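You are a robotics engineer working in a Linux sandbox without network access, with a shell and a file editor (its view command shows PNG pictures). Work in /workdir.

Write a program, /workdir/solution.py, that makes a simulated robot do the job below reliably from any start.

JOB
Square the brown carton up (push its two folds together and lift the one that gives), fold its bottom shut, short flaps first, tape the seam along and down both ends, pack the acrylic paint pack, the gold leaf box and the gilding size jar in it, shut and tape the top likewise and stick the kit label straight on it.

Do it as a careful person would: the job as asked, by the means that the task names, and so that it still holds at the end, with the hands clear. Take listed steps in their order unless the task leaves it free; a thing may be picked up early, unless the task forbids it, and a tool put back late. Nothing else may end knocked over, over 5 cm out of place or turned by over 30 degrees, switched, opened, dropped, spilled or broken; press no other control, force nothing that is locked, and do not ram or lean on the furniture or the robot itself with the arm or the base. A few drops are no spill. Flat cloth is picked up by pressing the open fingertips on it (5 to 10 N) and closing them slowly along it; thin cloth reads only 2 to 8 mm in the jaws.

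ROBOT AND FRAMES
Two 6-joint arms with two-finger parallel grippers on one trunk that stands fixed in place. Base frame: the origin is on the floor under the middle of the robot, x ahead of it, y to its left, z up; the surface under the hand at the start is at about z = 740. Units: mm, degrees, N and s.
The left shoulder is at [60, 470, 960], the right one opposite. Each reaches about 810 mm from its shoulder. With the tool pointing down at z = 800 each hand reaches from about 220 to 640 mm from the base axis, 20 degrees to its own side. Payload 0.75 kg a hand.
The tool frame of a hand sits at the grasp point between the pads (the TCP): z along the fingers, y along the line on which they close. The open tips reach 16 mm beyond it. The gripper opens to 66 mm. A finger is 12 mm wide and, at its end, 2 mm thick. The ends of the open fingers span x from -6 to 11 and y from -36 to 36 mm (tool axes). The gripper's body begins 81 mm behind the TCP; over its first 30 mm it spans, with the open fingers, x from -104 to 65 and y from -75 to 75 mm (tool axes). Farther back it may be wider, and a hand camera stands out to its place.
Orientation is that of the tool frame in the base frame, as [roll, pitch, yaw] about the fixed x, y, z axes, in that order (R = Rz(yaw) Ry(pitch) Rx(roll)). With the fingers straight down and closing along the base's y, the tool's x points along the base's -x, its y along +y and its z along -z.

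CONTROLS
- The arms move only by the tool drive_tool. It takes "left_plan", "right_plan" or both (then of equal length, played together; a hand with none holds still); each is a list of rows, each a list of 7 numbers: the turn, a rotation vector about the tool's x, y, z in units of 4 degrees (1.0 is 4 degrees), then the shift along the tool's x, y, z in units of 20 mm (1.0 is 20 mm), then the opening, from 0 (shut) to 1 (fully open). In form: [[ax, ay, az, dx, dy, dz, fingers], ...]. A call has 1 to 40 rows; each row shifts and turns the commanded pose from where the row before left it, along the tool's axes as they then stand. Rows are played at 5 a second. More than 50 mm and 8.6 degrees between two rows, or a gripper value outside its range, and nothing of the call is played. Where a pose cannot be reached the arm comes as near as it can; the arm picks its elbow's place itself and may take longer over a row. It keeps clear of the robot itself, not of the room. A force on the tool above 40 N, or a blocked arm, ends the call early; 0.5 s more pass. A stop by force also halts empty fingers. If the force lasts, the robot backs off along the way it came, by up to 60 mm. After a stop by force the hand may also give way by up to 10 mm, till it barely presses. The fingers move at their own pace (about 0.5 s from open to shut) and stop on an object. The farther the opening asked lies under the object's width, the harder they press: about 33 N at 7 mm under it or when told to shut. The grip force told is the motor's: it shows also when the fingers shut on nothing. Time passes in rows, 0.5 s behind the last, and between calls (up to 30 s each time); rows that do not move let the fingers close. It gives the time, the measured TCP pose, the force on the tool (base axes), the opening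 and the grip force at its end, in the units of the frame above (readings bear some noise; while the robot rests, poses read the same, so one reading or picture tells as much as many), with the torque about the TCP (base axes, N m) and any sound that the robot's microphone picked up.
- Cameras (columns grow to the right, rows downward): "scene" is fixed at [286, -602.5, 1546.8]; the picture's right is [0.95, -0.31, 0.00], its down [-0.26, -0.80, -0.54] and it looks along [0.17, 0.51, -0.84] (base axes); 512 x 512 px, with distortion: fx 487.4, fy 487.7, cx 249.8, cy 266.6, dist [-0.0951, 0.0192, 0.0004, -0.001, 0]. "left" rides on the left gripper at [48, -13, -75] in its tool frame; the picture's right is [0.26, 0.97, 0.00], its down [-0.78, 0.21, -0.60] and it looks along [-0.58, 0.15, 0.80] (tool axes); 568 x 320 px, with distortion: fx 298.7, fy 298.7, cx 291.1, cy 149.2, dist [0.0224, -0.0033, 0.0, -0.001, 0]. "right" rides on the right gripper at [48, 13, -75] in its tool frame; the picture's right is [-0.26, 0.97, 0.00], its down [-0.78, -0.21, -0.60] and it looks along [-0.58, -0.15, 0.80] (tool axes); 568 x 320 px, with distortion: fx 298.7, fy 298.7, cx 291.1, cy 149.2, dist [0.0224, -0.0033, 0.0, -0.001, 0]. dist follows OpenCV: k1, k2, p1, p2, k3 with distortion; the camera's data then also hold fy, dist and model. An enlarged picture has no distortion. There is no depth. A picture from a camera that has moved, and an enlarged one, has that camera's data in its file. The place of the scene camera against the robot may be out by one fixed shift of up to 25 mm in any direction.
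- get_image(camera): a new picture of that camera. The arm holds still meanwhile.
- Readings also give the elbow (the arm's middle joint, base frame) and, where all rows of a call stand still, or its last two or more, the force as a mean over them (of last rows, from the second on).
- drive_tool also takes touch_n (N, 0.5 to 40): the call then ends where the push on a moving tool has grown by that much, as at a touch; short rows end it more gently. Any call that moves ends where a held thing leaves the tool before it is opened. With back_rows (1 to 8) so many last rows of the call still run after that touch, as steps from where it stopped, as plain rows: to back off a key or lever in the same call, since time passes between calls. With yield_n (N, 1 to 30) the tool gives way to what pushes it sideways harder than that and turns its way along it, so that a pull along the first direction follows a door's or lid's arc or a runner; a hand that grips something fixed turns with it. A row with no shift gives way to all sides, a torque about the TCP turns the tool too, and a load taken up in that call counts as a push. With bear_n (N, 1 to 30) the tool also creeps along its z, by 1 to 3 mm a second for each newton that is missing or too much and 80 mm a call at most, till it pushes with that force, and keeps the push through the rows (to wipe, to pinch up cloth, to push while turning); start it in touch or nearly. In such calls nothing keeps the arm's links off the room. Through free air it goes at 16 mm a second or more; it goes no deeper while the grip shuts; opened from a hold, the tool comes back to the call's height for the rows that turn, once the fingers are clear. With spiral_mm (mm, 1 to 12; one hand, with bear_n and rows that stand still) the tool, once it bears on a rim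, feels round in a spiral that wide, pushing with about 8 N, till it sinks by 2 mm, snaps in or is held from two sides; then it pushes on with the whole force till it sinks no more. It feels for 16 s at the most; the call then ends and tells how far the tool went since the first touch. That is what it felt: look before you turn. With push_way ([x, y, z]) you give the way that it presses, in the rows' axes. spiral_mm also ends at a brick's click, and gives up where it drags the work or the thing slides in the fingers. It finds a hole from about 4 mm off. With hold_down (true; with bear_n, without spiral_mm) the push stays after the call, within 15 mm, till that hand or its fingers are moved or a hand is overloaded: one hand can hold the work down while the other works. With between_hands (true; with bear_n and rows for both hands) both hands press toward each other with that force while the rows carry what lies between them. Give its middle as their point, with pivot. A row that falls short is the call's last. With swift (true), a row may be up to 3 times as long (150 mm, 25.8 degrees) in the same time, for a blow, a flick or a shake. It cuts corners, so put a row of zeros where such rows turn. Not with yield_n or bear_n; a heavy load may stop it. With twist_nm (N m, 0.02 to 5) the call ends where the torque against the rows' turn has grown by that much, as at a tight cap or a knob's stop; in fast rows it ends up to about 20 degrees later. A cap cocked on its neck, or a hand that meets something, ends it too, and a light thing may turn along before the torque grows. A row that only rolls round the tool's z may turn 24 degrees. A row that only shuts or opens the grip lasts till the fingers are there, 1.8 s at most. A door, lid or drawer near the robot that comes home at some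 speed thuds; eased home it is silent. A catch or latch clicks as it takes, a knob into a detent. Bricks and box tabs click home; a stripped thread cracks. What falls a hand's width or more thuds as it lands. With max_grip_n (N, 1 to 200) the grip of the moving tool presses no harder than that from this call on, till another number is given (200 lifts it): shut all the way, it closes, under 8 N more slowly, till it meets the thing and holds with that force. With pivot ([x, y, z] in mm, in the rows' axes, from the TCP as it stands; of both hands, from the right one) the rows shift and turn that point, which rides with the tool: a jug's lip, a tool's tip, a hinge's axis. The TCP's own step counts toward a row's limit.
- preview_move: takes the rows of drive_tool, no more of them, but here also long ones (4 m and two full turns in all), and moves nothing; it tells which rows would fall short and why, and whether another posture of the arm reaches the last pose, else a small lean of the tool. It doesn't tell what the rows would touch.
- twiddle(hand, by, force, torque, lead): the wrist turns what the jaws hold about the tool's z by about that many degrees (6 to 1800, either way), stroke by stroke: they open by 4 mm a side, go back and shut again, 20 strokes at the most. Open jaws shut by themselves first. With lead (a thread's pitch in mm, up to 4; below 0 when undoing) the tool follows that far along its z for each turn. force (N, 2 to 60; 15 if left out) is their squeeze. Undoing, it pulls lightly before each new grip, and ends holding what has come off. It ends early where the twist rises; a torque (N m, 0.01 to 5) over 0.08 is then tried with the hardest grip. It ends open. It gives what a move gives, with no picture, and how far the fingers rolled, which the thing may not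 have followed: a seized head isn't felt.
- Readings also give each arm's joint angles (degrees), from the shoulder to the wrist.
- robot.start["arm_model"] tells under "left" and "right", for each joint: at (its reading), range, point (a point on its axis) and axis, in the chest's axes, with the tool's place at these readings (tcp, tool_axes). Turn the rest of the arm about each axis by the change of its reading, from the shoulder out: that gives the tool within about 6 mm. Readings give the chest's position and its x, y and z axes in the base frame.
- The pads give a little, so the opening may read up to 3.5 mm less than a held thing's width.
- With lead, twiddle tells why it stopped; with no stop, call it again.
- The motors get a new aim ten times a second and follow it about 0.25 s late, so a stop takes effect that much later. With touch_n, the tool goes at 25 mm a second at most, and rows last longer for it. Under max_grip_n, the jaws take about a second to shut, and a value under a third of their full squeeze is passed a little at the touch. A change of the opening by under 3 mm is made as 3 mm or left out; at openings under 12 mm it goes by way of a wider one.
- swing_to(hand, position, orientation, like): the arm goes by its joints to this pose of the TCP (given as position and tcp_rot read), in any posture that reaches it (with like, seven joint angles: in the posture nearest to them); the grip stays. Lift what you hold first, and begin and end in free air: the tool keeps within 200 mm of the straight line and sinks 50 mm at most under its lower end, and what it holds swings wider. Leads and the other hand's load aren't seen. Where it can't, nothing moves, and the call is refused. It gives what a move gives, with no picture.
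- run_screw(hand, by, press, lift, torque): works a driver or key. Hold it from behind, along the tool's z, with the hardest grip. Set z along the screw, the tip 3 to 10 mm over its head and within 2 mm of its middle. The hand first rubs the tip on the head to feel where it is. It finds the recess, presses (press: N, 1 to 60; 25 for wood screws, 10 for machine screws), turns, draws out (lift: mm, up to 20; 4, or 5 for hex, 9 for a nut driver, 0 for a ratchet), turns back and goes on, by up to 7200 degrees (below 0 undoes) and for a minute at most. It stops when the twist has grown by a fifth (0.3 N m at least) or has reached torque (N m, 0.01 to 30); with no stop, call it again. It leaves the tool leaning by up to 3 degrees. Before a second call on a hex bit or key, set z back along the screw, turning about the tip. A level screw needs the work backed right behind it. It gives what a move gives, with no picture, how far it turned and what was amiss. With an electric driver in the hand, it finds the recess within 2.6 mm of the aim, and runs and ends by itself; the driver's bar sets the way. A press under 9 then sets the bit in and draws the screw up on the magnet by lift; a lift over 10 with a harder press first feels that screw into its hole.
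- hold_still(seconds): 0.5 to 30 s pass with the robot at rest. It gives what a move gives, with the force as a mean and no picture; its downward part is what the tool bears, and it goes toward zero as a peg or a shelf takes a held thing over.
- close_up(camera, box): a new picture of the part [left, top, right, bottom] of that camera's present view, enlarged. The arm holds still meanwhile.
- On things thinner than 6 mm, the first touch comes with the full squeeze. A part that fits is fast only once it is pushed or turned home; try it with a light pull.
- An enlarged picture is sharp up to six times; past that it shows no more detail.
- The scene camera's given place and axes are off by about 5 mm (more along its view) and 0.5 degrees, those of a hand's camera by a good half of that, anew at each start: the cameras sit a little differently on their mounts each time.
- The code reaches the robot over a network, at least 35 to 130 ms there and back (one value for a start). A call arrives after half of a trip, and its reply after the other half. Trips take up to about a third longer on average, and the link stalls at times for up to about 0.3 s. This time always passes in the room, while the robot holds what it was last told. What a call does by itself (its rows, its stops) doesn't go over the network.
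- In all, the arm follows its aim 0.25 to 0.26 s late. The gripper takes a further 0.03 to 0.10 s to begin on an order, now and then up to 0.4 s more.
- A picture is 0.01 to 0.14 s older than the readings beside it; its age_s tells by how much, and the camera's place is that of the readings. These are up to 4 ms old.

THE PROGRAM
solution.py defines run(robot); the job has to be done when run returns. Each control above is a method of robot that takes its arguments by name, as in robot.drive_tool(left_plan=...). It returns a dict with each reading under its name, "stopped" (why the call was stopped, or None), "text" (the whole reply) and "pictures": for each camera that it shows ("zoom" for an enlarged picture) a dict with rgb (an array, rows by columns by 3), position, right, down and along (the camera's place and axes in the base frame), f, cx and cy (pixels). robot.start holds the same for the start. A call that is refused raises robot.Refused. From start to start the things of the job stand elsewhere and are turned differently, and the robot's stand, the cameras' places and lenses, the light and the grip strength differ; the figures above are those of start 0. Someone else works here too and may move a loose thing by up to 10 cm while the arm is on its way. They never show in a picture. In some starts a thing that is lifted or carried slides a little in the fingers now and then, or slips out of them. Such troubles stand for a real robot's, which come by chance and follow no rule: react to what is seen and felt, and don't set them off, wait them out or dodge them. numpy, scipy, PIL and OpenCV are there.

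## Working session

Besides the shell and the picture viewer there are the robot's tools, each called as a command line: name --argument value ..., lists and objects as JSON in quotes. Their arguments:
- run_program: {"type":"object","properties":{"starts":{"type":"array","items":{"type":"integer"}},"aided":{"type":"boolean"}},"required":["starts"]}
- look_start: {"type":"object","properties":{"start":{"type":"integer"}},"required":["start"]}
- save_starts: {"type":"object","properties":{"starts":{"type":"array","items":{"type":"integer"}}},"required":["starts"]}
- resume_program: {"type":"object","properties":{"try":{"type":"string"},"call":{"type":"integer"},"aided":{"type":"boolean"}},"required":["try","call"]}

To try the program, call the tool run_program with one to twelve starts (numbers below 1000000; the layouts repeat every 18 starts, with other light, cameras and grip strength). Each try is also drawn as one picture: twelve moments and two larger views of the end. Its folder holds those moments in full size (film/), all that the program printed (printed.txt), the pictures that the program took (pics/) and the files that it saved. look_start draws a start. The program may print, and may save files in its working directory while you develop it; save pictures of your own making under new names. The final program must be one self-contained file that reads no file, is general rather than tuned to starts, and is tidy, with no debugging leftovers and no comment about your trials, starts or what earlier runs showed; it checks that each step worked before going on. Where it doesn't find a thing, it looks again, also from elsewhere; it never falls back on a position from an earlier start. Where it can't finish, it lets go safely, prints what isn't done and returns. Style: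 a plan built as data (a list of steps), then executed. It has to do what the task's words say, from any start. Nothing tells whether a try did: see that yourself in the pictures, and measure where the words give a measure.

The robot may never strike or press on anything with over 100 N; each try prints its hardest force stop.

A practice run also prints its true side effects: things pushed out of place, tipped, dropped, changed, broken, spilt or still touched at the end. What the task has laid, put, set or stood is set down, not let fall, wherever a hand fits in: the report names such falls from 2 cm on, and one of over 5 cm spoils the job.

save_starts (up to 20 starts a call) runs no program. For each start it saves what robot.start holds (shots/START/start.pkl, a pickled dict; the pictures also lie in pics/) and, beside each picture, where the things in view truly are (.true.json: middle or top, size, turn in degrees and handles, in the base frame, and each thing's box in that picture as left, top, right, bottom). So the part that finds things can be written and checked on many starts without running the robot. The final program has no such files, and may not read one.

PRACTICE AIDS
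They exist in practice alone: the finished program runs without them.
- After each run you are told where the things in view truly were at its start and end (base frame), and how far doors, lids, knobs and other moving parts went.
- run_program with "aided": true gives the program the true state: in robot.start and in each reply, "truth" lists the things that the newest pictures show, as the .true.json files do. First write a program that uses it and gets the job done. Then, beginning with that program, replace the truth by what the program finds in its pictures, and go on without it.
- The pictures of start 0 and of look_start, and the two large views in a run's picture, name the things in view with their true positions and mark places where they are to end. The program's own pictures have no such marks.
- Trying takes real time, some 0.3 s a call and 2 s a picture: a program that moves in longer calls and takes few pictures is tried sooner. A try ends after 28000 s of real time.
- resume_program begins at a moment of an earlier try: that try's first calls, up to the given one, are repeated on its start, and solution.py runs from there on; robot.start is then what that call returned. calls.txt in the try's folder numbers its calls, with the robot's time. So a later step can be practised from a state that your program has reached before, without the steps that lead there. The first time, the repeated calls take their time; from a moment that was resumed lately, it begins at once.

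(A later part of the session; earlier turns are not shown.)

run_program --starts '[3006,3015,3017,3018,3020,3023,3007,3008,3009,3010,3011,3012]'

```text
start 3006: the program ran to its end; ended at 1653 s after 826 calls; force stops 0; side effects: none; picture: runs/115_start3006/film.png
truly, at the start (base frame, mm): brown carton middle [408.0, -153.0, 742.0], turned -72.0 degrees; acrylic paint pack middle [326.0, 235.0, 754.0], turned -7.0 degrees; brown carton inside top [366.0, -167.0, 818.0], turned -72.0 degrees; gold leaf box middle [314.0, 109.0, 756.0], turned 82.0 degrees; gilding size jar middle [406.0, 82.0, 760.0], turned -163.0 degrees; kit label middle [539.0, 113.0, 815.0], turned -102.0 degrees; brown carton left bottom flap middle [318.0, -151.0, 748.0], turned to 0.0 degrees (shut 90.0, open 0.0); brown carton left wall middle [399.0, -125.0, 748.0], turned to 2.0 degrees (shut 90.0, open 0.0); brown carton front bottom flap middle [324.0, -181.0, 742.0], turned to 0.0 degrees (shut 90.0, open 0.0); brown carton back bottom flap middle [370.0, -323.0, 751.0], turned to 0.0 degrees (shut 90.0, open 0.0); brown carton back wall middle [455.0, -296.0, 751.0], turned to 178.0 degrees (shut 90.0, open 0.0); brown carton left top flap middle [480.0, -98.0, 748.0], turned to 0.0 degrees (shut 90.0, open 0.0); brown carton front top flap middle [493.0, -126.0, 742.0], turned to 0.0 degrees (shut 90.0, open 0.0); brown carton back top flap middle [539.0, -268.0, 751.0], turned to 0.0 degrees (shut 90.0, open 0.0); label feeder middle [564.0, 108.0, 777.0], turned -102.0 degrees; red tape gun middle [460.0, -555.0, 769.0], turned 35.0 degrees
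truly, at the end (base frame, mm): brown carton middle [434.0, -117.0, 792.0], turned -56.0 degrees; kit label middle [351.0, -180.0, 845.0], turned -145.0 degrees; brown carton right top flap middle [408.0, -220.0, 839.0], turned to 89.9 degrees (shut 90.0, open 0.0); brown carton back top flap middle [341.0, -186.0, 843.0], turned to 90.2 degrees (shut 90.0, open 0.0); brown carton right wall middle [431.0, -251.0, 792.0], turned to 87.5 degrees (shut 90.0, open 0.0); brown carton front top flap middle [402.0, -138.0, 843.0], turned to 90.2 degrees (shut 90.0, open 0.0); red tape gun middle [472.0, -553.0, 769.0], turned 35.0 degrees; brown carton back wall middle [309.0, -208.0, 792.0], turned to 92.5 degrees (shut 90.0, open 0.0); brown carton left top flap middle [335.0, -104.0, 839.0], turned to 89.9 degrees (shut 90.0, open 0.0)
truly, parts that move: brown carton left bottom flap turns from 90 (shut) to 0 (open) degrees: 0 at the start, 0 to 121.2 on the way, 89.7 at the end; brown carton left wall turns from 90 (shut) to 0 (open) degrees: 2 at the start, 2 to 133.8 on the way, 87.5 at the end; brown carton front bottom flap turns from 90 (shut) to 0 (open) degrees: 0 at the start, 0 to 90.3 on the way, 90 at the end; brown carton back bottom flap turns from 90 (shut) to 0 (open) degrees: 0 at the start, -0.7 to 90.3 on the way, 90 at the end; brown carton back wall turns from 90 (shut) to 0 (open) degrees: 178 at the start, 46.2 to 178 on the way, 92.5 at the end; brown carton left top flap turns from 90 (shut) to 0 (open) degrees: 0 at the start, -61.4 to 118.6 on the way, 89.9 at the end; brown carton front top flap turns from 90 (shut) to 0 (open) degrees: 0 at the start, -62.5 to 90.3 on the way, 90.2 at the end; brown carton back top flap turns from 90 (shut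) to 0 (open) degrees: 0 at the start, -62.7 to 90.3 on the way, 90.2 at the end

start 3015: the program ran to its end; ended at 1744 s after 858 calls; force stops 0; side effects: none; picture: runs/115_start3015/film.png
truly, at the start (base frame, mm): brown carton middle [480.0, -207.0, 742.0], turned -94.0 degrees; acrylic paint pack middle [413.0, 233.0, 754.0], turned 4.0 degrees; brown carton inside top [435.0, -204.0, 818.0], turned -94.0 degrees; gold leaf box middle [355.0, -13.0, 756.0], turned -67.0 degrees; gilding size jar middle [448.0, 4.0, 760.0], turned 25.0 degrees; kit label middle [587.0, 25.0, 815.0], turned -59.0 degrees; brown carton back bottom flap middle [380.0, -350.0, 751.0], turned to 0.0 degrees (shut 90.0, open 0.0); brown carton back wall middle [468.0, -356.0, 751.0], turned to 178.0 degrees (shut 90.0, open 0.0); brown carton right bottom flap middle [381.0, -380.0, 744.0], turned to -0.0 degrees (shut 90.0, open 0.0); brown carton right wall middle [466.0, -387.0, 744.0], turned to 2.0 degrees (shut 90.0, open 0.0); brown carton front bottom flap middle [391.0, -200.0, 742.0], turned to 0.0 degrees (shut 90.0, open 0.0); brown carton left bottom flap middle [397.0, -170.0, 748.0], turned to 0.0 degrees (shut 90.0, open 0.0); brown carton left wall middle [482.0, -177.0, 748.0], turned to 2.0 degrees (shut 90.0, open 0.0); brown carton back top flap middle [557.0, -363.0, 751.0], turned to 0.0 degrees (shut 90.0, open 0.0); brown carton right top flap middle [551.0, -393.0, 744.0], turned to -0.0 degrees (shut 90.0, open 0.0); brown carton front top flap middle [568.0, -214.0, 742.0], turned to 0.0 degrees (shut 90.0, open 0.0)
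truly, at the end (base frame, mm): brown carton middle [448.0, -137.0, 792.0], turned -56.0 degrees; kit label middle [367.0, -202.0, 845.0], turned -144.0 degrees; brown carton right top flap middle [425.0, -240.0, 839.0], turned to 89.9 degrees (shut 90.0, open 0.0); brown carton back top flap middle [357.0, -207.0, 843.0], turned to 90.2 degrees (shut 90.0, open 0.0); brown carton right wall middle [447.0, -271.0, 792.0], turned to 87.6 degrees (shut 90.0, open 0.0); brown carton front top flap middle [417.0, -158.0, 843.0], turned to 90.2 degrees (shut 90.0, open 0.0); brown carton back wall middle [325.0, -229.0, 792.0], turned to 92.4 degrees (shut 90.0, open 0.0); brown carton left top flap middle [349.0, -125.0, 839.0], turned to 89.9 degrees (shut 90.0, open 0.0); red tape gun middle [501.0, -588.0, 769.0], turned -4.0 degrees
truly, parts that move: brown carton back bottom flap turns from 90 (shut) to 0 (open) degrees: 0 at the start, -0.2 to 90.3 on the way, 90 at the end; brown carton back wall turns from 90 (shut) to 0 (open) degrees: 178 at the start, 45.8 to 178 on the way, 92.4 at the end; brown carton right bottom flap turns from 90 (shut) to 0 (open) degrees: -0 at the start, -0 to 125.1 on the way, 89.7 at the end; brown carton right wall turns from 90 (shut) to 0 (open) degrees: 2 at the start, 2 to 134.2 on the way, 87.6 at the end; brown carton front bottom flap turns from 90 (shut) to 0 (open) degrees: 0 at the start, -0.4 to 90.3 on the way, 90 at the end; brown carton left bottom flap turns from 90 (shut) to 0 (open) degrees: 0 at the start, 0 to 124.2 on the way, 89.7 at the end; brown carton left wall turns from 90 (shut) to 0 (open) degrees: 2 at the start, 2 to 134.2 on the way, 87.6 at the end; brown carton back top flap turns from 90 (shut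) to 0 (open) degrees: 0 at the start, -63.3 to 90.3 on the way, 90.2 at the end

start 3017: the program ran to its end; ended at 1903 s after 937 calls; force stops 0; side effects: none; picture: runs/115_start3017/film.png
truly, at the start (base frame, mm): brown carton middle [522.0, -210.0, 742.0], turned -88.0 degrees; acrylic paint pack middle [376.0, 101.0, 754.0], turned -70.0 degrees; brown carton inside top [478.0, -211.0, 818.0], turned -88.0 degrees; gold leaf box middle [324.0, -68.0, 756.0], turned 129.0 degrees; gilding size jar middle [542.0, 107.0, 760.0], turned 46.0 degrees; kit label middle [544.0, -11.0, 815.0], turned -89.0 degrees; brown carton left bottom flap middle [436.0, -182.0, 748.0], turned to 0.0 degrees (shut 90.0, open 0.0); brown carton front bottom flap middle [433.0, -213.0, 742.0], turned to 0.0 degrees (shut 90.0, open 0.0); brown carton back bottom flap middle [438.0, -363.0, 751.0], turned to 0.0 degrees (shut 90.0, open 0.0); brown carton left wall middle [521.0, -180.0, 748.0], turned to 2.0 degrees (shut 90.0, open 0.0); brown carton back wall middle [527.0, -360.0, 751.0], turned to 178.0 degrees (shut 90.0, open 0.0); brown carton left top flap middle [606.0, -177.0, 748.0], turned to 0.0 degrees (shut 90.0, open 0.0); brown carton front top flap middle [611.0, -207.0, 742.0], turned to 0.0 degrees (shut 90.0, open 0.0); brown carton back top flap middle [616.0, -357.0, 751.0], turned to 0.0 degrees (shut 90.0, open 0.0); label feeder middle [570.0, -11.0, 777.0], turned -89.0 degrees
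truly, at the end (base frame, mm): brown carton middle [429.0, -113.0, 792.0], turned -57.0 degrees; kit label middle [342.0, -170.0, 845.0], turned -146.0 degrees; brown carton right top flap middle [403.0, -216.0, 839.0], turned to 90.0 degrees (shut 90.0, open 0.0); brown carton back top flap middle [336.0, -181.0, 843.0], turned to 90.2 degrees (shut 90.0, open 0.0); brown carton right wall middle [425.0, -247.0, 792.0], turned to 87.5 degrees (shut 90.0, open 0.0); brown carton front top flap middle [397.0, -134.0, 843.0], turned to 90.3 degrees (shut 90.0, open 0.0); brown carton back wall middle [304.0, -202.0, 792.0], turned to 92.5 degrees (shut 90.0, open 0.0); brown carton left top flap middle [330.0, -99.0, 839.0], turned to 90.0 degrees (shut 90.0, open 0.0)
truly, parts that move: brown carton left bottom flap turns from 90 (shut) to 0 (open) degrees: 0 at the start, 0 to 123.5 on the way, 89.7 at the end; brown carton front bottom flap turns from 90 (shut) to 0 (open) degrees: 0 at the start, -0.1 to 90.3 on the way, 90 at the end; brown carton back bottom flap turns from 90 (shut) to 0 (open) degrees: 0 at the start, -0.4 to 90.3 on the way, 90 at the end; brown carton left wall turns from 90 (shut) to 0 (open) degrees: 2 at the start, 2 to 134.1 on the way, 87.5 at the end; brown carton back wall turns from 90 (shut) to 0 (open) degrees: 178 at the start, 45.9 to 178 on the way, 92.5 at the end; brown carton left top flap turns from 90 (shut) to 0 (open) degrees: 0 at the start, -60.5 to 124.3 on the way, 90 at the end; brown carton front top flap turns from 90 (shut) to 0 (open) degrees: 0 at the start, -63.9 to 90.3 on the way, 90.3 at the end; brown carton back top flap turns from 90 (shut) to 0 (open) degrees: 0 at the start, -66.6 to 90.3 on the way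, 90.2 at the end
Setback at 'square the carton up': no room or reach to square the carton
Setback at 'square the carton up': no room or reach to square the carton
Setback at 'draw it over for taping': it has not worked

start 3018: the program ran to its end; ended at 1511 s after 747 calls; force stops 0; side effects: none; picture: runs/115_start3018/film.png
truly, at the start (base frame, mm): brown carton middle [460.0, -175.0, 742.0], turned -90.0 degrees; acrylic paint pack middle [579.0, 152.0, 754.0], turned -165.0 degrees; brown carton inside top [415.0, -175.0, 818.0], turned -90.0 degrees; gold leaf box middle [447.0, 45.0, 756.0], turned -19.0 degrees; gilding size jar middle [299.0, 116.0, 760.0], turned -87.0 degrees; kit label middle [555.0, 40.0, 815.0], turned -90.0 degrees; brown carton front bottom flap middle [371.0, -175.0, 742.0], turned to 0.0 degrees (shut 90.0, open 0.0); brown carton left bottom flap middle [375.0, -145.0, 748.0], turned to 0.0 degrees (shut 90.0, open 0.0); brown carton back bottom flap middle [371.0, -325.0, 751.0], turned to 0.0 degrees (shut 90.0, open 0.0); brown carton left wall middle [460.0, -145.0, 748.0], turned to 2.0 degrees (shut 90.0, open 0.0); brown carton right bottom flap middle [375.0, -355.0, 744.0], turned to -0.0 degrees (shut 90.0, open 0.0); brown carton back wall middle [460.0, -325.0, 751.0], turned to 178.0 degrees (shut 90.0, open 0.0); brown carton right wall middle [460.0, -355.0, 744.0], turned to 2.0 degrees (shut 90.0, open 0.0); brown carton left top flap middle [545.0, -145.0, 748.0], turned to 0.0 degrees (shut 90.0, open 0.0); brown carton front top flap middle [549.0, -175.0, 742.0], turned to 0.0 degrees (shut 90.0, open 0.0); brown carton back top flap middle [549.0, -325.0, 751.0], turned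 to 0.0 degrees (shut 90.0, open 0.0)
truly, at the end (base frame, mm): brown carton middle [430.0, -118.0, 792.0], turned -57.0 degrees; kit label middle [343.0, -177.0, 845.0], turned -148.0 degrees; brown carton right top flap middle [403.0, -221.0, 839.0], turned to 89.9 degrees (shut 90.0, open 0.0); brown carton back top flap middle [336.0, -185.0, 843.0], turned to 90.2 degrees (shut 90.0, open 0.0); brown carton right wall middle [425.0, -252.0, 792.0], turned to 87.5 degrees (shut 90.0, open 0.0); brown carton front top flap middle [398.0, -138.0, 843.0], turned to 90.2 degrees (shut 90.0, open 0.0); red tape gun middle [484.0, -568.0, 769.0], turned 10.0 degrees; brown carton back wall middle [304.0, -206.0, 792.0], turned to 92.5 degrees (shut 90.0, open 0.0); brown carton left top flap middle [332.0, -103.0, 839.0], turned to 89.9 degrees (shut 90.0, open 0.0)
truly, parts that move: brown carton front bottom flap turns from 90 (shut) to 0 (open) degrees: 0 at the start, -0.1 to 90.3 on the way, 90 at the end; brown carton left bottom flap turns from 90 (shut) to 0 (open) degrees: 0 at the start, 0 to 124.2 on the way, 89.7 at the end; brown carton back bottom flap turns from 90 (shut) to 0 (open) degrees: 0 at the start, -0.3 to 90.3 on the way, 90 at the end; brown carton left wall turns from 90 (shut) to 0 (open) degrees: 2 at the start, 2 to 133.3 on the way, 87.5 at the end; brown carton right bottom flap turns from 90 (shut) to 0 (open) degrees: -0 at the start, -0 to 125.9 on the way, 89.7 at the end; brown carton back wall turns from 90 (shut) to 0 (open) degrees: 178 at the start, 46.7 to 178 on the way, 92.5 at the end; brown carton right wall turns from 90 (shut) to 0 (open) degrees: 2 at the start, 2 to 133.3 on the way, 87.5 at the end; brown carton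 left top flap turns from 90 (shut) to 0 (open) degrees: 0 at the start, -59.6 to 122.5 on the way, 89.9 at the end

start 3020: the program ran to its end; ended at 1777 s after 869 calls; force stops 0; side effects: none; picture: runs/115_start3020/film.png
truly, at the start (base frame, mm): brown carton middle [390.0, -251.0, 742.0], turned -95.0 degrees; acrylic paint pack middle [460.0, -21.0, 754.0], turned 67.0 degrees; brown carton inside top [345.0, -247.0, 818.0], turned -95.0 degrees; gold leaf box middle [324.0, 27.0, 756.0], turned 105.0 degrees; gilding size jar middle [377.0, 176.0, 760.0], turned -17.0 degrees; kit label middle [579.0, -43.0, 815.0], turned -94.0 degrees; brown carton back wall middle [378.0, -400.0, 751.0], turned to 178.0 degrees (shut 90.0, open 0.0); brown carton left wall middle [392.0, -221.0, 748.0], turned to 2.0 degrees (shut 90.0, open 0.0); brown carton back top flap middle [467.0, -407.0, 751.0], turned to 0.0 degrees (shut 90.0, open 0.0); brown carton front top flap middle [478.0, -258.0, 742.0], turned to 0.0 degrees (shut 90.0, open 0.0); brown carton left top flap middle [477.0, -227.0, 748.0], turned to 0.0 degrees (shut 90.0, open 0.0); brown carton back bottom flap middle [289.0, -393.0, 751.0], turned to 0.0 degrees (shut 90.0, open 0.0); brown carton front bottom flap middle [301.0, -244.0, 742.0], turned to 0.0 degrees (shut 90.0, open 0.0); brown carton left bottom flap middle [308.0, -214.0, 748.0], turned to 0.0 degrees (shut 90.0, open 0.0); red tape gun middle [523.0, -616.0, 769.0], turned -1.0 degrees; label feeder middle [605.0, -45.0, 777.0], turned -94.0 degrees
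truly, at the end (base frame, mm): brown carton middle [435.0, -118.0, 792.0], turned -57.0 degrees; kit label middle [342.0, -173.0, 845.0], turned -146.0 degrees; brown carton right top flap middle [408.0, -219.0, 839.0], turned to 90.0 degrees (shut 90.0, open 0.0); brown carton back top flap middle [340.0, -183.0, 843.0], turned to 90.2 degrees (shut 90.0, open 0.0); brown carton right wall middle [430.0, -250.0, 792.0], turned to 88.9 degrees (shut 90.0, open 0.0); brown carton front top flap middle [403.0, -139.0, 843.0], turned to 90.3 degrees (shut 90.0, open 0.0); brown carton back wall middle [308.0, -204.0, 792.0], turned to 91.1 degrees (shut 90.0, open 0.0); brown carton left top flap middle [334.0, -103.0, 839.0], turned to 90.0 degrees (shut 90.0, open 0.0); red tape gun middle [533.0, -621.0, 769.0], turned -1.0 degrees
truly, parts that move: brown carton back wall turns from 90 (shut) to 0 (open) degrees: 178 at the start, 47.4 to 178 on the way, 91.1 at the end; brown carton left wall turns from 90 (shut) to 0 (open) degrees: 2 at the start, 2 to 132.6 on the way, 88.9 at the end; brown carton back top flap turns from 90 (shut) to 0 (open) degrees: 0 at the start, -64.5 to 90.3 on the way, 90.2 at the end; brown carton front top flap turns from 90 (shut) to 0 (open) degrees: 0 at the start, -60.3 to 90.3 on the way, 90.3 at the end; brown carton left top flap turns from 90 (shut) to 0 (open) degrees: 0 at the start, -61.8 to 117.5 on the way, 90 at the end; brown carton back bottom flap turns from 90 (shut) to 0 (open) degrees: 0 at the start, -0.3 to 90.3 on the way, 90 at the end; brown carton front bottom flap turns from 90 (shut) to 0 (open) degrees: 0 at the start, -0.6 to 90.3 on the way, 90 at the end; brown carton left bottom flap turns from 90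 (shut) to 0 (open) degrees: 0 at the start, 0 to 122.4 on the way, 89.7 at the end
Setback at 'lay the flat carton ready': the hand does not get round the acrylic paint pack
Setback at 'fold the long bottom flaps': the jaws have missed a flap

start 3023: the program ran to its end; ended at 1518 s after 768 calls; force stops 0; side effects: none; picture: runs/115_start3023/film.png
truly, at the start (base frame, mm): acrylic paint pack middle [490.0, 272.0, 754.0], turned -168.0 degrees; brown carton inside top [302.0, -123.0, 818.0], turned -66.0 degrees; gold leaf box middle [292.0, 84.0, 756.0], turned -106.0 degrees; gilding size jar middle [425.0, 126.0, 760.0], turned -41.0 degrees; kit label middle [535.0, 144.0, 815.0], turned -100.0 degrees; brown carton left wall middle [331.0, -77.0, 748.0], turned to 2.0 degrees (shut 90.0, open 0.0); brown carton left bottom flap middle [253.0, -112.0, 748.0], turned to 0.0 degrees (shut 90.0, open 0.0); brown carton left top flap middle [408.0, -42.0, 748.0], turned to 0.0 degrees (shut 90.0, open 0.0); brown carton front bottom flap middle [262.0, -141.0, 742.0], turned to 0.0 degrees (shut 90.0, open 0.0); brown carton front top flap middle [424.0, -68.0, 742.0], turned to 0.0 degrees (shut 90.0, open 0.0); brown carton back wall middle [405.0, -241.0, 751.0], turned to 178.0 degrees (shut 90.0, open 0.0); brown carton back bottom flap middle [324.0, -278.0, 751.0], turned to 0.0 degrees (shut 90.0, open 0.0); brown carton back top flap middle [486.0, -204.0, 751.0], turned to 0.0 degrees (shut 90.0, open 0.0); label feeder middle [560.0, 140.0, 777.0], turned -100.0 degrees
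truly, at the end (base frame, mm): brown carton middle [433.0, -112.0, 792.0], turned -56.0 degrees; kit label middle [346.0, -176.0, 845.0], turned -146.0 degrees; brown carton right top flap middle [409.0, -215.0, 839.0], turned to 89.9 degrees (shut 90.0, open 0.0); brown carton back top flap middle [341.0, -182.0, 843.0], turned to 90.2 degrees (shut 90.0, open 0.0); red tape gun middle [458.0, -487.0, 769.0], turned 12.0 degrees; brown carton right wall middle [432.0, -246.0, 792.0], turned to 87.6 degrees (shut 90.0, open 0.0); brown carton front top flap middle [402.0, -133.0, 843.0], turned to 90.2 degrees (shut 90.0, open 0.0); brown carton back wall middle [310.0, -203.0, 792.0], turned to 92.4 degrees (shut 90.0, open 0.0); brown carton left top flap middle [334.0, -100.0, 839.0], turned to 89.9 degrees (shut 90.0, open 0.0)
truly, parts that move: brown carton left wall turns from 90 (shut) to 0 (open) degrees: 2 at the start, 2 to 133.8 on the way, 87.6 at the end; brown carton left bottom flap turns from 90 (shut) to 0 (open) degrees: 0 at the start, 0 to 121.7 on the way, 89.7 at the end; brown carton left top flap turns from 90 (shut) to 0 (open) degrees: 0 at the start, -62.4 to 123.4 on the way, 89.9 at the end; brown carton front bottom flap turns from 90 (shut) to 0 (open) degrees: 0 at the start, -0.3 to 90.3 on the way, 90 at the end; brown carton front top flap turns from 90 (shut) to 0 (open) degrees: 0 at the start, -61.7 to 90.3 on the way, 90.2 at the end; brown carton back wall turns from 90 (shut) to 0 (open) degrees: 178 at the start, 46.2 to 178 on the way, 92.4 at the end; brown carton back bottom flap turns from 90 (shut) to 0 (open) degrees: 0 at the start, -0.6 to 90.3 on the way, 90 at the end; brown carton back top flap turns from 90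 (shut) to 0 (open) degrees: 0 at the start, -63.2 to 90.3 on the way, 90.2 at the end

start 3007: the program ran to its end; ended at 1776 s after 876 calls; force stops 0; side effects: none; picture: runs/115_start3007/film.png
truly, at the start (base frame, mm): brown carton middle [537.0, -142.0, 742.0], turned -95.0 degrees; acrylic paint pack middle [425.0, 234.0, 754.0], turned 60.0 degrees; brown carton inside top [492.0, -138.0, 818.0], turned -95.0 degrees; gold leaf box middle [480.0, 83.0, 756.0], turned 150.0 degrees; gilding size jar middle [600.0, 207.0, 760.0], turned 169.0 degrees; kit label middle [646.0, 70.0, 815.0], turned -104.0 degrees; brown carton front bottom flap middle [448.0, -134.0, 742.0], turned to 0.0 degrees (shut 90.0, open 0.0); brown carton left bottom flap middle [455.0, -104.0, 748.0], turned to 0.0 degrees (shut 90.0, open 0.0); brown carton back bottom flap middle [434.0, -283.0, 751.0], turned to 0.0 degrees (shut 90.0, open 0.0); brown carton right bottom flap middle [435.0, -314.0, 744.0], turned to -0.0 degrees (shut 90.0, open 0.0); label feeder middle [671.0, 64.0, 777.0], turned -104.0 degrees; brown carton left wall middle [540.0, -112.0, 748.0], turned to 2.0 degrees (shut 90.0, open 0.0); brown carton back wall middle [522.0, -292.0, 751.0], turned to 178.0 degrees (shut 90.0, open 0.0); brown carton right wall middle [520.0, -322.0, 744.0], turned to 2.0 degrees (shut 90.0, open 0.0)
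truly, at the end (base frame, mm): brown carton middle [450.0, -122.0, 792.0], turned -58.0 degrees; kit label middle [360.0, -181.0, 845.0], turned -147.0 degrees; red tape gun middle [551.0, -500.0, 769.0], turned 37.0 degrees
truly, parts that move: brown carton front bottom flap turns from 90 (shut) to 0 (open) degrees: 0 at the start, -0.5 to 90.3 on the way, 90 at the end; brown carton left bottom flap turns from 90 (shut) to 0 (open) degrees: 0 at the start, 0 to 121.2 on the way, 89.7 at the end; brown carton back bottom flap turns from 90 (shut) to 0 (open) degrees: 0 at the start, -1.9 to 90.3 on the way, 90 at the end; brown carton right bottom flap turns from 90 (shut) to 0 (open) degrees: -0 at the start, -0 to 128.9 on the way, 89.7 at the end; brown carton left wall turns from 90 (shut) to 0 (open) degrees: 2 at the start, 2 to 130.2 on the way, 87.5 at the end; brown carton back wall turns from 90 (shut) to 0 (open) degrees: 178 at the start, 49.8 to 178 on the way, 92.5 at the end; brown carton right wall turns from 90 (shut) to 0 (open) degrees: 2 at the start, 2 to 130.2 on the way, 87.5 at the end; brown carton left top flap turns from 90 (shut) to 0 (open) degrees: 0 at the start, -58.5 to 117.5 on the way, 89.9 at the end
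Setback at 'square the carton up': it has not worked

start 3008: the program ran to its end; ended at 1802 s after 891 calls; force stops 0; side effects: none; picture: runs/115_start3008/film.png
truly, at the start (base frame, mm): brown carton middle [363.0, -90.0, 742.0], turned -73.0 degrees; acrylic paint pack middle [340.0, 203.0, 754.0], turned -18.0 degrees; brown carton inside top [320.0, -102.0, 818.0], turned -73.0 degrees; gold leaf box middle [315.0, 95.0, 756.0], turned 180.0 degrees; gilding size jar middle [337.0, 315.0, 760.0], turned -67.0 degrees; kit label middle [470.0, 132.0, 815.0], turned -104.0 degrees; label feeder middle [495.0, 126.0, 777.0], turned -104.0 degrees; brown carton left bottom flap middle [273.0, -85.0, 748.0], turned to 0.0 degrees (shut 90.0, open 0.0); brown carton left wall middle [355.0, -61.0, 748.0], turned to 2.0 degrees (shut 90.0, open 0.0); brown carton front bottom flap middle [278.0, -115.0, 742.0], turned to 0.0 degrees (shut 90.0, open 0.0); brown carton left top flap middle [436.0, -37.0, 748.0], turned to 0.0 degrees (shut 90.0, open 0.0); brown carton front top flap middle [448.0, -64.0, 742.0], turned to 0.0 degrees (shut 90.0, open 0.0); brown carton back bottom flap middle [321.0, -259.0, 751.0], turned to 0.0 degrees (shut 90.0, open 0.0); brown carton back wall middle [406.0, -233.0, 751.0], turned to 178.0 degrees (shut 90.0, open 0.0); brown carton back top flap middle [491.0, -208.0, 751.0], turned to 0.0 degrees (shut 90.0, open 0.0)
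truly, at the end (base frame, mm): brown carton middle [426.0, -112.0, 792.0], turned -55.0 degrees; kit label middle [341.0, -176.0, 845.0], turned -145.0 degrees; brown carton back top flap middle [335.0, -183.0, 843.0], turned to 90.2 degrees (shut 90.0, open 0.0); brown carton right wall middle [425.0, -246.0, 792.0], turned to 87.6 degrees (shut 90.0, open 0.0); red tape gun middle [478.0, -433.0, 769.0], turned 26.0 degrees; brown carton front top flap middle [395.0, -134.0, 843.0], turned to 90.2 degrees (shut 90.0, open 0.0); brown carton back wall middle [303.0, -205.0, 792.0], turned to 92.4 degrees (shut 90.0, open 0.0); brown carton left top flap middle [327.0, -101.0, 839.0], turned to 89.9 degrees (shut 90.0, open 0.0)
truly, parts that move: brown carton left bottom flap turns from 90 (shut) to 0 (open) degrees: 0 at the start, 0 to 120.1 on the way, 89.7 at the end; brown carton left wall turns from 90 (shut) to 0 (open) degrees: 2 at the start, 2 to 133.2 on the way, 87.6 at the end; brown carton front bottom flap turns from 90 (shut) to 0 (open) degrees: 0 at the start, -0.3 to 90.3 on the way, 90 at the end; brown carton left top flap turns from 90 (shut) to 0 (open) degrees: 0 at the start, -58.4 to 121.7 on the way, 89.9 at the end; brown carton front top flap turns from 90 (shut) to 0 (open) degrees: 0 at the start, -62.1 to 90.3 on the way, 90.2 at the end; brown carton back bottom flap turns from 90 (shut) to 0 (open) degrees: 0 at the start, -2.2 to 90.3 on the way, 90 at the end; brown carton back wall turns from 90 (shut) to 0 (open) degrees: 178 at the start, 46.8 to 178 on the way, 92.4 at the end; brown carton back top flap turns from 90 (shut) to 0 (open) degrees: 0 at the start, -65.5 to 90.3 on the way, 90.2 at the end

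start 3009: the program ran to its end; ended at 1561 s after 860 calls; force stops 0; side effects: kit carton front bottom is still touched; picture: runs/115_start3009/film.png
truly, at the start (base frame, mm): brown carton middle [368.0, -118.0, 742.0], turned -62.0 degrees; acrylic paint pack middle [390.0, 236.0, 754.0], turned -79.0 degrees; brown carton inside top [329.0, -139.0, 818.0], turned -62.0 degrees; gold leaf box middle [362.0, 88.0, 756.0], turned -61.0 degrees; gilding size jar middle [454.0, 45.0, 760.0], turned 97.0 degrees; kit label middle [533.0, 110.0, 815.0], turned -88.0 degrees; brown carton left wall middle [354.0, -92.0, 748.0], turned to 2.0 degrees (shut 90.0, open 0.0); brown carton left top flap middle [428.0, -51.0, 748.0], turned to 0.0 degrees (shut 90.0, open 0.0); brown carton front top flap middle [446.0, -76.0, 742.0], turned to 0.0 degrees (shut 90.0, open 0.0); brown carton left bottom flap middle [279.0, -132.0, 748.0], turned to 0.0 degrees (shut 90.0, open 0.0); brown carton back wall middle [439.0, -250.0, 751.0], turned to 178.0 degrees (shut 90.0, open 0.0); brown carton front bottom flap middle [290.0, -160.0, 742.0], turned to 0.0 degrees (shut 90.0, open 0.0); brown carton back top flap middle [518.0, -208.0, 751.0], turned to 0.0 degrees (shut 90.0, open 0.0); brown carton back bottom flap middle [361.0, -292.0, 751.0], turned to 0.0 degrees (shut 90.0, open 0.0); label feeder middle [559.0, 111.0, 777.0], turned -88.0 degrees; red tape gun middle [432.0, -470.0, 769.0], turned -12.0 degrees
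truly, at the end (base frame, mm): brown carton middle [288.0, -143.0, 866.0], turned -69.0 degrees; acrylic paint pack middle [390.0, 236.0, 754.0], turned -79.0 degrees; gold leaf box middle [301.0, 409.0, 756.0], turned 0.0 degrees; gilding size jar middle [396.0, 406.0, 761.0], turned -114.0 degrees; kit label middle [533.0, 110.0, 815.0], turned -88.0 degrees; brown carton left bottom flap middle [334.0, -53.0, 915.0], turned to 88.1 degrees (shut 90.0, open 0.0); brown carton left wall middle [321.0, -17.0, 866.0], turned to 88.9 degrees (shut 90.0, open 0.0); brown carton front bottom flap middle [317.0, -132.0, 939.0], turned to 55.1 degrees (shut 90.0, open 0.0); brown carton back bottom flap middle [404.0, -101.0, 940.0], turned to 52.9 degrees (shut 90.0, open 0.0); brown carton right bottom flap middle [385.0, -180.0, 915.0], turned to 88.0 degrees (shut 90.0, open 0.0); brown carton left top flap middle [321.0, -17.0, 782.0], turned to -0.0 degrees (shut 90.0, open 0.0); brown carton back wall middle [432.0, -90.0, 866.0], turned to 91.1 degrees (shut 90.0, open 0.0); brown carton right wall middle [399.0, -216.0, 866.0], turned to 88.9 degrees (shut 90.0, open 0.0); brown carton front top flap middle [289.0, -143.0, 778.0], turned to 1.1 degrees (shut 90.0, open 0.0); brown carton back top flap middle [432.0, -90.0, 778.0], turned to 0.6 degrees (shut 90.0, open 0.0); brown carton right top flap middle [398.0, -216.0, 782.0], turned to 1.2 degrees (shut 90.0, open 0.0)
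truly, parts that move: brown carton left wall turns from 90 (shut) to 0 (open) degrees: 2 at the start, 2 to 133.5 on the way, 88.9 at the end; brown carton left top flap turns from 90 (shut) to 0 (open) degrees: 0 at the start, 0 to 0 on the way, -0 at the end; brown carton front top flap turns from 90 (shut) to 0 (open) degrees: 0 at the start, -2.7 to 1.4 on the way, 1.1 at the end; brown carton left bottom flap turns from 90 (shut) to 0 (open) degrees: 0 at the start, 0 to 122.1 on the way, 88.1 at the end; brown carton back wall turns from 90 (shut) to 0 (open) degrees: 178 at the start, 46.5 to 178 on the way, 91.1 at the end; brown carton front bottom flap turns from 90 (shut) to 0 (open) degrees: 0 at the start, 0 to 90.3 on the way, 55.1 at the end; brown carton back top flap turns from 90 (shut) to 0 (open) degrees: 0 at the start, -0.9 to 3.4 on the way, 0.6 at the end; brown carton back bottom flap turns from 90 (shut) to 0 (open) degrees: 0 at the start, -0.8 to 90.3 on the way, 52.9 at the end
Setback at 'tape the bottom': the tape gun has slipped
Setback at 'tape the bottom': cannot find the tape gun
Setback at 'fold the long bottom flaps': it has not worked
Setback at 'fold the long bottom flaps': the jaws have missed a flap
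Setback at 'fold the long bottom flaps': the jaws have missed a flap
Setback at 'fold the long bottom flaps': the jaws have missed a flap
Setback at 'fold the long bottom flaps': the jaws have missed a flap
Setback at 'fold the long bottom flaps': the jaws have missed a flap
Not done: fold the long bottom flaps
Not done: tape the bottom
Not done: have the tape gun back in its place
Not done: lay it on its side
Not done: stand it top up
Not done: spread the long flaps
Not done: spread the short flaps
Not done: pack the acrylic paint pack
Not done: pack the gold leaf box
Not done: pack the gilding size jar
Not done: draw it over for taping
Not done: fold the short top flaps
Not done: fold the long top flaps
Not done: tape the top
Not done: have the tape gun back in its place
Not done: make room for the label
Not done: stick the label on
Not done: take the hands clear

start 3010: the program ran to its end; ended at 1632 s after 799 calls; force stops 0; side effects: none; picture: runs/115_start3010/film.png
truly, at the start (base frame, mm): acrylic paint pack middle [449.0, 241.0, 754.0], turned -100.0 degrees; brown carton inside top [429.0, -160.0, 818.0], turned -94.0 degrees; gold leaf box middle [330.0, 33.0, 756.0], turned 97.0 degrees; gilding size jar middle [418.0, 95.0, 760.0], turned 103.0 degrees; kit label middle [555.0, 90.0, 815.0], turned -90.0 degrees; brown carton left bottom flap middle [391.0, -127.0, 748.0], turned to 0.0 degrees (shut 90.0, open 0.0); brown carton front bottom flap middle [385.0, -157.0, 742.0], turned to 0.0 degrees (shut 90.0, open 0.0); brown carton left wall middle [476.0, -133.0, 748.0], turned to 2.0 degrees (shut 90.0, open 0.0); brown carton back bottom flap middle [375.0, -306.0, 751.0], turned to 0.0 degrees (shut 90.0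, open 0.0); brown carton right bottom flap middle [377.0, -337.0, 744.0], turned to -0.0 degrees (shut 90.0, open 0.0); brown carton back wall middle [464.0, -312.0, 751.0], turned to 178.0 degrees (shut 90.0, open 0.0); brown carton left top flap middle [561.0, -138.0, 748.0], turned to 0.0 degrees (shut 90.0, open 0.0); brown carton right wall middle [462.0, -343.0, 744.0], turned to 2.0 degrees (shut 90.0, open 0.0); brown carton front top flap middle [563.0, -169.0, 742.0], turned to 0.0 degrees (shut 90.0, open 0.0); brown carton back top flap middle [553.0, -318.0, 751.0], turned to 0.0 degrees (shut 90.0, open 0.0); label feeder middle [581.0, 90.0, 777.0], turned -90.0 degrees
truly, at the end (base frame, mm): brown carton middle [426.0, -117.0, 792.0], turned -58.0 degrees; kit label middle [341.0, -172.0, 845.0], turned -148.0 degrees; red tape gun middle [482.0, -518.0, 769.0], turned 8.0 degrees; brown carton right top flap middle [398.0, -220.0, 839.0], turned to 89.9 degrees (shut 90.0, open 0.0); brown carton right wall middle [420.0, -251.0, 792.0], turned to 87.5 degrees (shut 90.0, open 0.0); brown carton back top flap middle [332.0, -184.0, 843.0], turned to 90.2 degrees (shut 90.0, open 0.0); brown carton back wall middle [300.0, -205.0, 792.0], turned to 92.5 degrees (shut 90.0, open 0.0)
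truly, parts that move: brown carton left bottom flap turns from 90 (shut) to 0 (open) degrees: 0 at the start, 0 to 121.8 on the way, 89.7 at the end; brown carton front bottom flap turns from 90 (shut) to 0 (open) degrees: 0 at the start, -0.5 to 90.3 on the way, 90 at the end; brown carton left wall turns from 90 (shut) to 0 (open) degrees: 2 at the start, 2 to 132.7 on the way, 87.5 at the end; brown carton back bottom flap turns from 90 (shut) to 0 (open) degrees: 0 at the start, -0.1 to 90.3 on the way, 90 at the end; brown carton right bottom flap turns from 90 (shut) to 0 (open) degrees: -0 at the start, -0 to 124.9 on the way, 89.7 at the end; brown carton back wall turns from 90 (shut) to 0 (open) degrees: 178 at the start, 47.3 to 178 on the way, 92.5 at the end; brown carton left top flap turns from 90 (shut) to 0 (open) degrees: 0 at the start, -63.2 to 120.5 on the way, 89.9 at the end; brown carton right wall turns from 90 (shut) to 0 (open) degrees: 2 at the start, 2 to 132.7 on the way, 87.5 at the end
Setback at 'stand it top up': it has not worked

start 3011: the program ran to its end; ended at 1622 s after 798 calls; force stops 0; side effects: none; picture: runs/115_start3011/film.png
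truly, at the start (base frame, mm): brown carton middle [427.0, -45.0, 742.0], turned -103.0 degrees; acrylic paint pack middle [480.0, 208.0, 754.0], turned 167.0 degrees; brown carton inside top [384.0, -35.0, 818.0], turned -103.0 degrees; gold leaf box middle [347.0, 184.0, 756.0], turned 24.0 degrees; gilding size jar middle [326.0, 301.0, 760.0], turned 150.0 degrees; kit label middle [601.0, 156.0, 815.0], turned -96.0 degrees; brown carton back bottom flap middle [306.0, -171.0, 751.0], turned to 0.0 degrees (shut 90.0, open 0.0); brown carton back wall middle [393.0, -191.0, 751.0], turned to 178.0 degrees (shut 90.0, open 0.0); brown carton front bottom flap middle [341.0, -25.0, 742.0], turned to 0.0 degrees (shut 90.0, open 0.0); brown carton right bottom flap middle [303.0, -201.0, 744.0], turned to -0.0 degrees (shut 90.0, open 0.0); brown carton left bottom flap middle [352.0, 4.0, 748.0], turned to 0.0 degrees (shut 90.0, open 0.0); brown carton right wall middle [386.0, -220.0, 744.0], turned to 2.0 degrees (shut 90.0, open 0.0); brown carton left wall middle [434.0, -16.0, 748.0], turned to 2.0 degrees (shut 90.0, open 0.0); brown carton back top flap middle [479.0, -211.0, 751.0], turned to 0.0 degrees (shut 90.0, open 0.0); brown carton right top flap middle [469.0, -240.0, 744.0], turned to -0.0 degrees (shut 90.0, open 0.0); brown carton front top flap middle [514.0, -65.0, 742.0], turned to 0.0 degrees (shut 90.0, open 0.0)
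truly, at the end (base frame, mm): brown carton middle [428.0, -122.0, 792.0], turned -57.0 degrees; kit label middle [345.0, -185.0, 845.0], turned -147.0 degrees; brown carton right top flap middle [401.0, -224.0, 839.0], turned to 89.9 degrees (shut 90.0, open 0.0); brown carton right wall middle [423.0, -256.0, 792.0], turned to 87.5 degrees (shut 90.0, open 0.0); brown carton back top flap middle [334.0, -189.0, 843.0], turned to 90.2 degrees (shut 90.0, open 0.0); brown carton back wall middle [302.0, -210.0, 792.0], turned to 92.5 degrees (shut 90.0, open 0.0); red tape gun middle [538.0, -397.0, 769.0], turned 21.0 degrees
truly, parts that move: brown carton back bottom flap turns from 90 (shut) to 0 (open) degrees: 0 at the start, -0.5 to 90.3 on the way, 90 at the end; brown carton back wall turns from 90 (shut) to 0 (open) degrees: 178 at the start, 47.1 to 178 on the way, 92.5 at the end; brown carton front bottom flap turns from 90 (shut) to 0 (open) degrees: 0 at the start, -0.2 to 90.3 on the way, 90 at the end; brown carton right bottom flap turns from 90 (shut) to 0 (open) degrees: -0 at the start, -0 to 124 on the way, 89.7 at the end; brown carton left bottom flap turns from 90 (shut) to 0 (open) degrees: 0 at the start, 0 to 123.4 on the way, 89.7 at the end; brown carton right wall turns from 90 (shut) to 0 (open) degrees: 2 at the start, 2 to 132.9 on the way, 87.5 at the end; brown carton left wall turns from 90 (shut) to 0 (open) degrees: 2 at the start, 2 to 132.9 on the way, 87.5 at the end; brown carton back top flap turns from 90 (shut) to 0 (open) degrees: 0 at the start, -62.2 to 90.3 on the way, 90.2 at the end

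start 3012: the program ran to its end; ended at 1630 s after 767 calls; force stops 0; side effects: none; picture: runs/115_start3012/film.png
truly, at the start (base frame, mm): brown carton middle [460.0, -75.0, 742.0], turned -90.0 degrees; acrylic paint pack middle [429.0, 318.0, 754.0], turned 0.0 degrees; brown carton inside top [415.0, -75.0, 818.0], turned -90.0 degrees; gold leaf box middle [557.0, 266.0, 756.0], turned -24.0 degrees; gilding size jar middle [459.0, 165.0, 760.0], turned -56.0 degrees; kit label middle [555.0, 140.0, 815.0], turned -90.0 degrees; brown carton front bottom flap middle [371.0, -75.0, 742.0], turned to 0.0 degrees (shut 90.0, open 0.0); brown carton left bottom flap middle [375.0, -45.0, 748.0], turned to 0.0 degrees (shut 90.0, open 0.0); brown carton back bottom flap middle [371.0, -225.0, 751.0], turned to 0.0 degrees (shut 90.0, open 0.0); brown carton right bottom flap middle [375.0, -255.0, 744.0], turned to -0.0 degrees (shut 90.0, open 0.0); brown carton left wall middle [460.0, -45.0, 748.0], turned to 2.0 degrees (shut 90.0, open 0.0); label feeder middle [581.0, 140.0, 777.0], turned -90.0 degrees; brown carton back wall middle [460.0, -225.0, 751.0], turned to 178.0 degrees (shut 90.0, open 0.0); brown carton right wall middle [460.0, -255.0, 744.0], turned to 2.0 degrees (shut 90.0, open 0.0); brown carton left top flap middle [545.0, -45.0, 748.0], turned to 0.0 degrees (shut 90.0, open 0.0); brown carton front top flap middle [549.0, -75.0, 742.0], turned to 0.0 degrees (shut 90.0, open 0.0)
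truly, at the end (base frame, mm): brown carton middle [432.0, -121.0, 792.0], turned -58.0 degrees; kit label middle [342.0, -180.0, 845.0], turned -148.0 degrees; brown carton right top flap middle [404.0, -222.0, 839.0], turned to 89.9 degrees (shut 90.0, open 0.0); brown carton back top flap middle [337.0, -186.0, 843.0], turned to 90.2 degrees (shut 90.0, open 0.0); brown carton right wall middle [425.0, -254.0, 792.0], turned to 88.4 degrees (shut 90.0, open 0.0); red tape gun middle [485.0, -465.0, 769.0], turned 15.0 degrees; brown carton front top flap middle [400.0, -141.0, 843.0], turned to 90.2 degrees (shut 90.0, open 0.0); brown carton back wall middle [304.0, -206.0, 792.0], turned to 91.6 degrees (shut 90.0, open 0.0); brown carton left top flap middle [332.0, -105.0, 839.0], turned to 89.9 degrees (shut 90.0, open 0.0)
truly, parts that move: brown carton front bottom flap turns from 90 (shut) to 0 (open) degrees: 0 at the start, -1.8 to 90.3 on the way, 90 at the end; brown carton left bottom flap turns from 90 (shut) to 0 (open) degrees: 0 at the start, 0 to 120.9 on the way, 89.7 at the end; brown carton back bottom flap turns from 90 (shut) to 0 (open) degrees: 0 at the start, 0 to 90.3 on the way, 90 at the end; brown carton right bottom flap turns from 90 (shut) to 0 (open) degrees: -0 at the start, -0 to 124.7 on the way, 89.7 at the end; brown carton left wall turns from 90 (shut) to 0 (open) degrees: 2 at the start, 2 to 132.5 on the way, 88.4 at the end; brown carton back wall turns from 90 (shut) to 0 (open) degrees: 178 at the start, 47.5 to 178 on the way, 91.6 at the end; brown carton right wall turns from 90 (shut) to 0 (open) degrees: 2 at the start, 2 to 132.5 on the way, 88.4 at the end; brown carton left top flap turns from 90 (shut)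 to 0 (open) degrees: 0 at the start, -62.9 to 119 on the way, 89.9 at the end
```

View /workdir/runs/115_start3009/film.png

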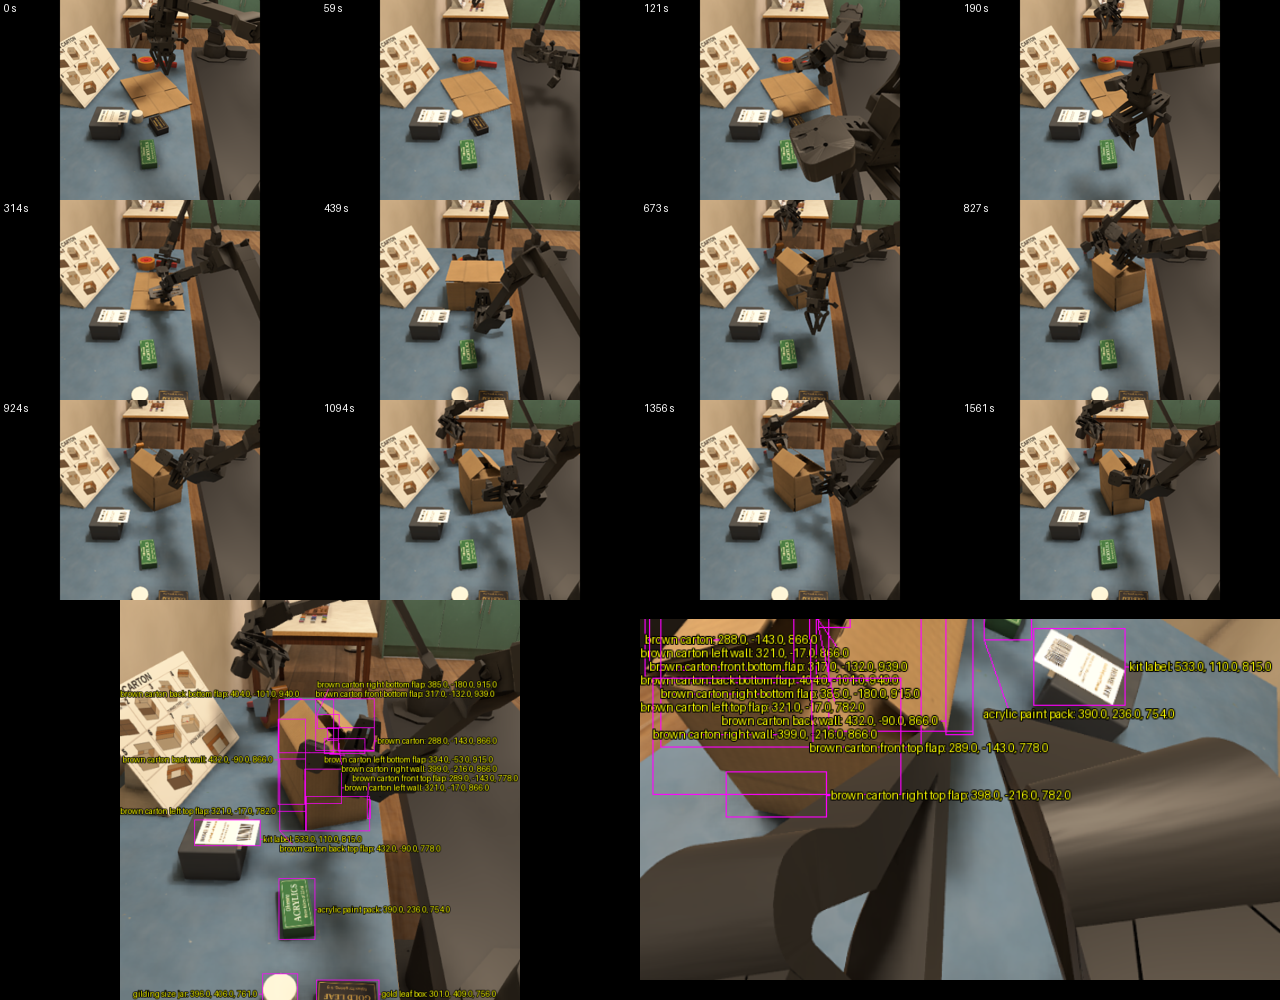

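```bash
cd /workdir; ls runs/115_start3009 runs/115_start3009/film; awk '{print $1,$2,$4}' runs/115_start3009/calls.txt | sed -n 195,330p | awk '{printf "%s:%s:%s ", $1,$2,substr($3,1,5)}'; echo; ls runs/115_start3009/pics/*.png | wc -l
```

```text
runs/115_start3009:
calls.txt
film
film.png
pics
printed.txt
solution.py

runs/115_start3009/film:
00_0s.png
01_59s.png
02_121s.png
03_190s.png
04_314s.png
05_439s.png
06_673s.png
07_827s.png
08_924s.png
09_1094s.png
10_1356s.png
11_1561s.png
195:431.3:close 196:431.4:get_i 197:431.5:get_i 198:433.2:drive 199:433.9:drive 200:434.8:drive 201:435.6:drive 202:436.3:drive 203:436.4:close 204:436.5:get_i 205:436.7:get_i 206:439.2:drive 207:447.6:drive 208:448.4:drive 209:449.1:drive 210:449.9:drive 211:452.0:drive 212:452.1:close 213:452.2:get_i 214:452.4:get_i 215:457.0:drive 216:458.2:swing 217:462.0:drive 218:462.1:get_i 219:463.9:drive 220:464.0:get_i 221:464.1:close 222:472.4:drive 223:477.8:drive 224:477.8:close 225:478.0:get_i 226:478.1:get_i 227:479.8:drive 228:480.6:drive 229:481.4:drive 230:482.1:drive 231:482.2:close 232:482.3:get_i 233:482.5:get_i 234:490.0:drive 235:510.6:hold_ 236:514.1:drive 237:514.2:close 238:514.3:get_i 239:514.5:get_i 240:518.3:drive 241:518.4:get_i 242:521.2:drive 243:521.2:get_i 244:521.4:close 245:530.9:drive 246:532.9:drive 247:539.8:drive 248:545.7:drive 249:546.9:swing 250:548.9:drive 251:548.9:close 252:549.1:get_i 253:549.2:get_i 254:551.1:drive 255:551.8:drive 256:552.6:drive 257:552.6:close 258:552.8:get_i 259:552.9:get_i 260:555.1:drive 261:556.4:drive 262:558.4:drive 263:562.4:drive 264:564.3:drive 265:564.4:close 266:564.5:get_i 267:564.6:get_i 268:571.9:drive 269:572.9:drive 270:573.6:drive 271:575.0:drive 272:577.0:drive 273:580.9:drive 274:582.9:drive 275:582.9:close 276:583.0:get_i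 277:583.2:get_i 278:588.2:drive 279:589.4:swing 280:592.3:drive 281:594.1:drive 282:594.8:drive 283:595.6:drive 284:596.4:drive 285:597.1:drive 286:600.2:drive 287:602.3:drive 288:605.5:drive 289:605.5:close 290:605.7:get_i 291:605.8:get_i 292:608.7:drive 293:608.8:get_i 294:609.0:close 295:617.9:drive 296:620.5:drive 297:620.6:close 298:620.7:get_i 299:621.1:get_i 300:622.7:drive 301:623.4:drive 302:624.2:drive 303:624.2:close 304:624.4:get_i 305:624.5:get_i 306:626.1:drive 307:628.5:drive 308:630.4:drive 309:638.4:drive 310:639.7:drive 311:640.6:drive 312:641.5:drive 313:642.2:drive 314:643.1:drive 315:646.0:drive 316:649.2:drive 317:649.9:drive 318:650.7:drive 319:651.4:drive 320:652.4:drive 321:654.6:drive 322:656.5:drive 323:656.6:close 324:656.7:get_i 325:660.7:drive 326:660.7:get_i 327:660.9:close 328:666.2:drive 329:666.3:get_i 330:668.4:drive 
399
```

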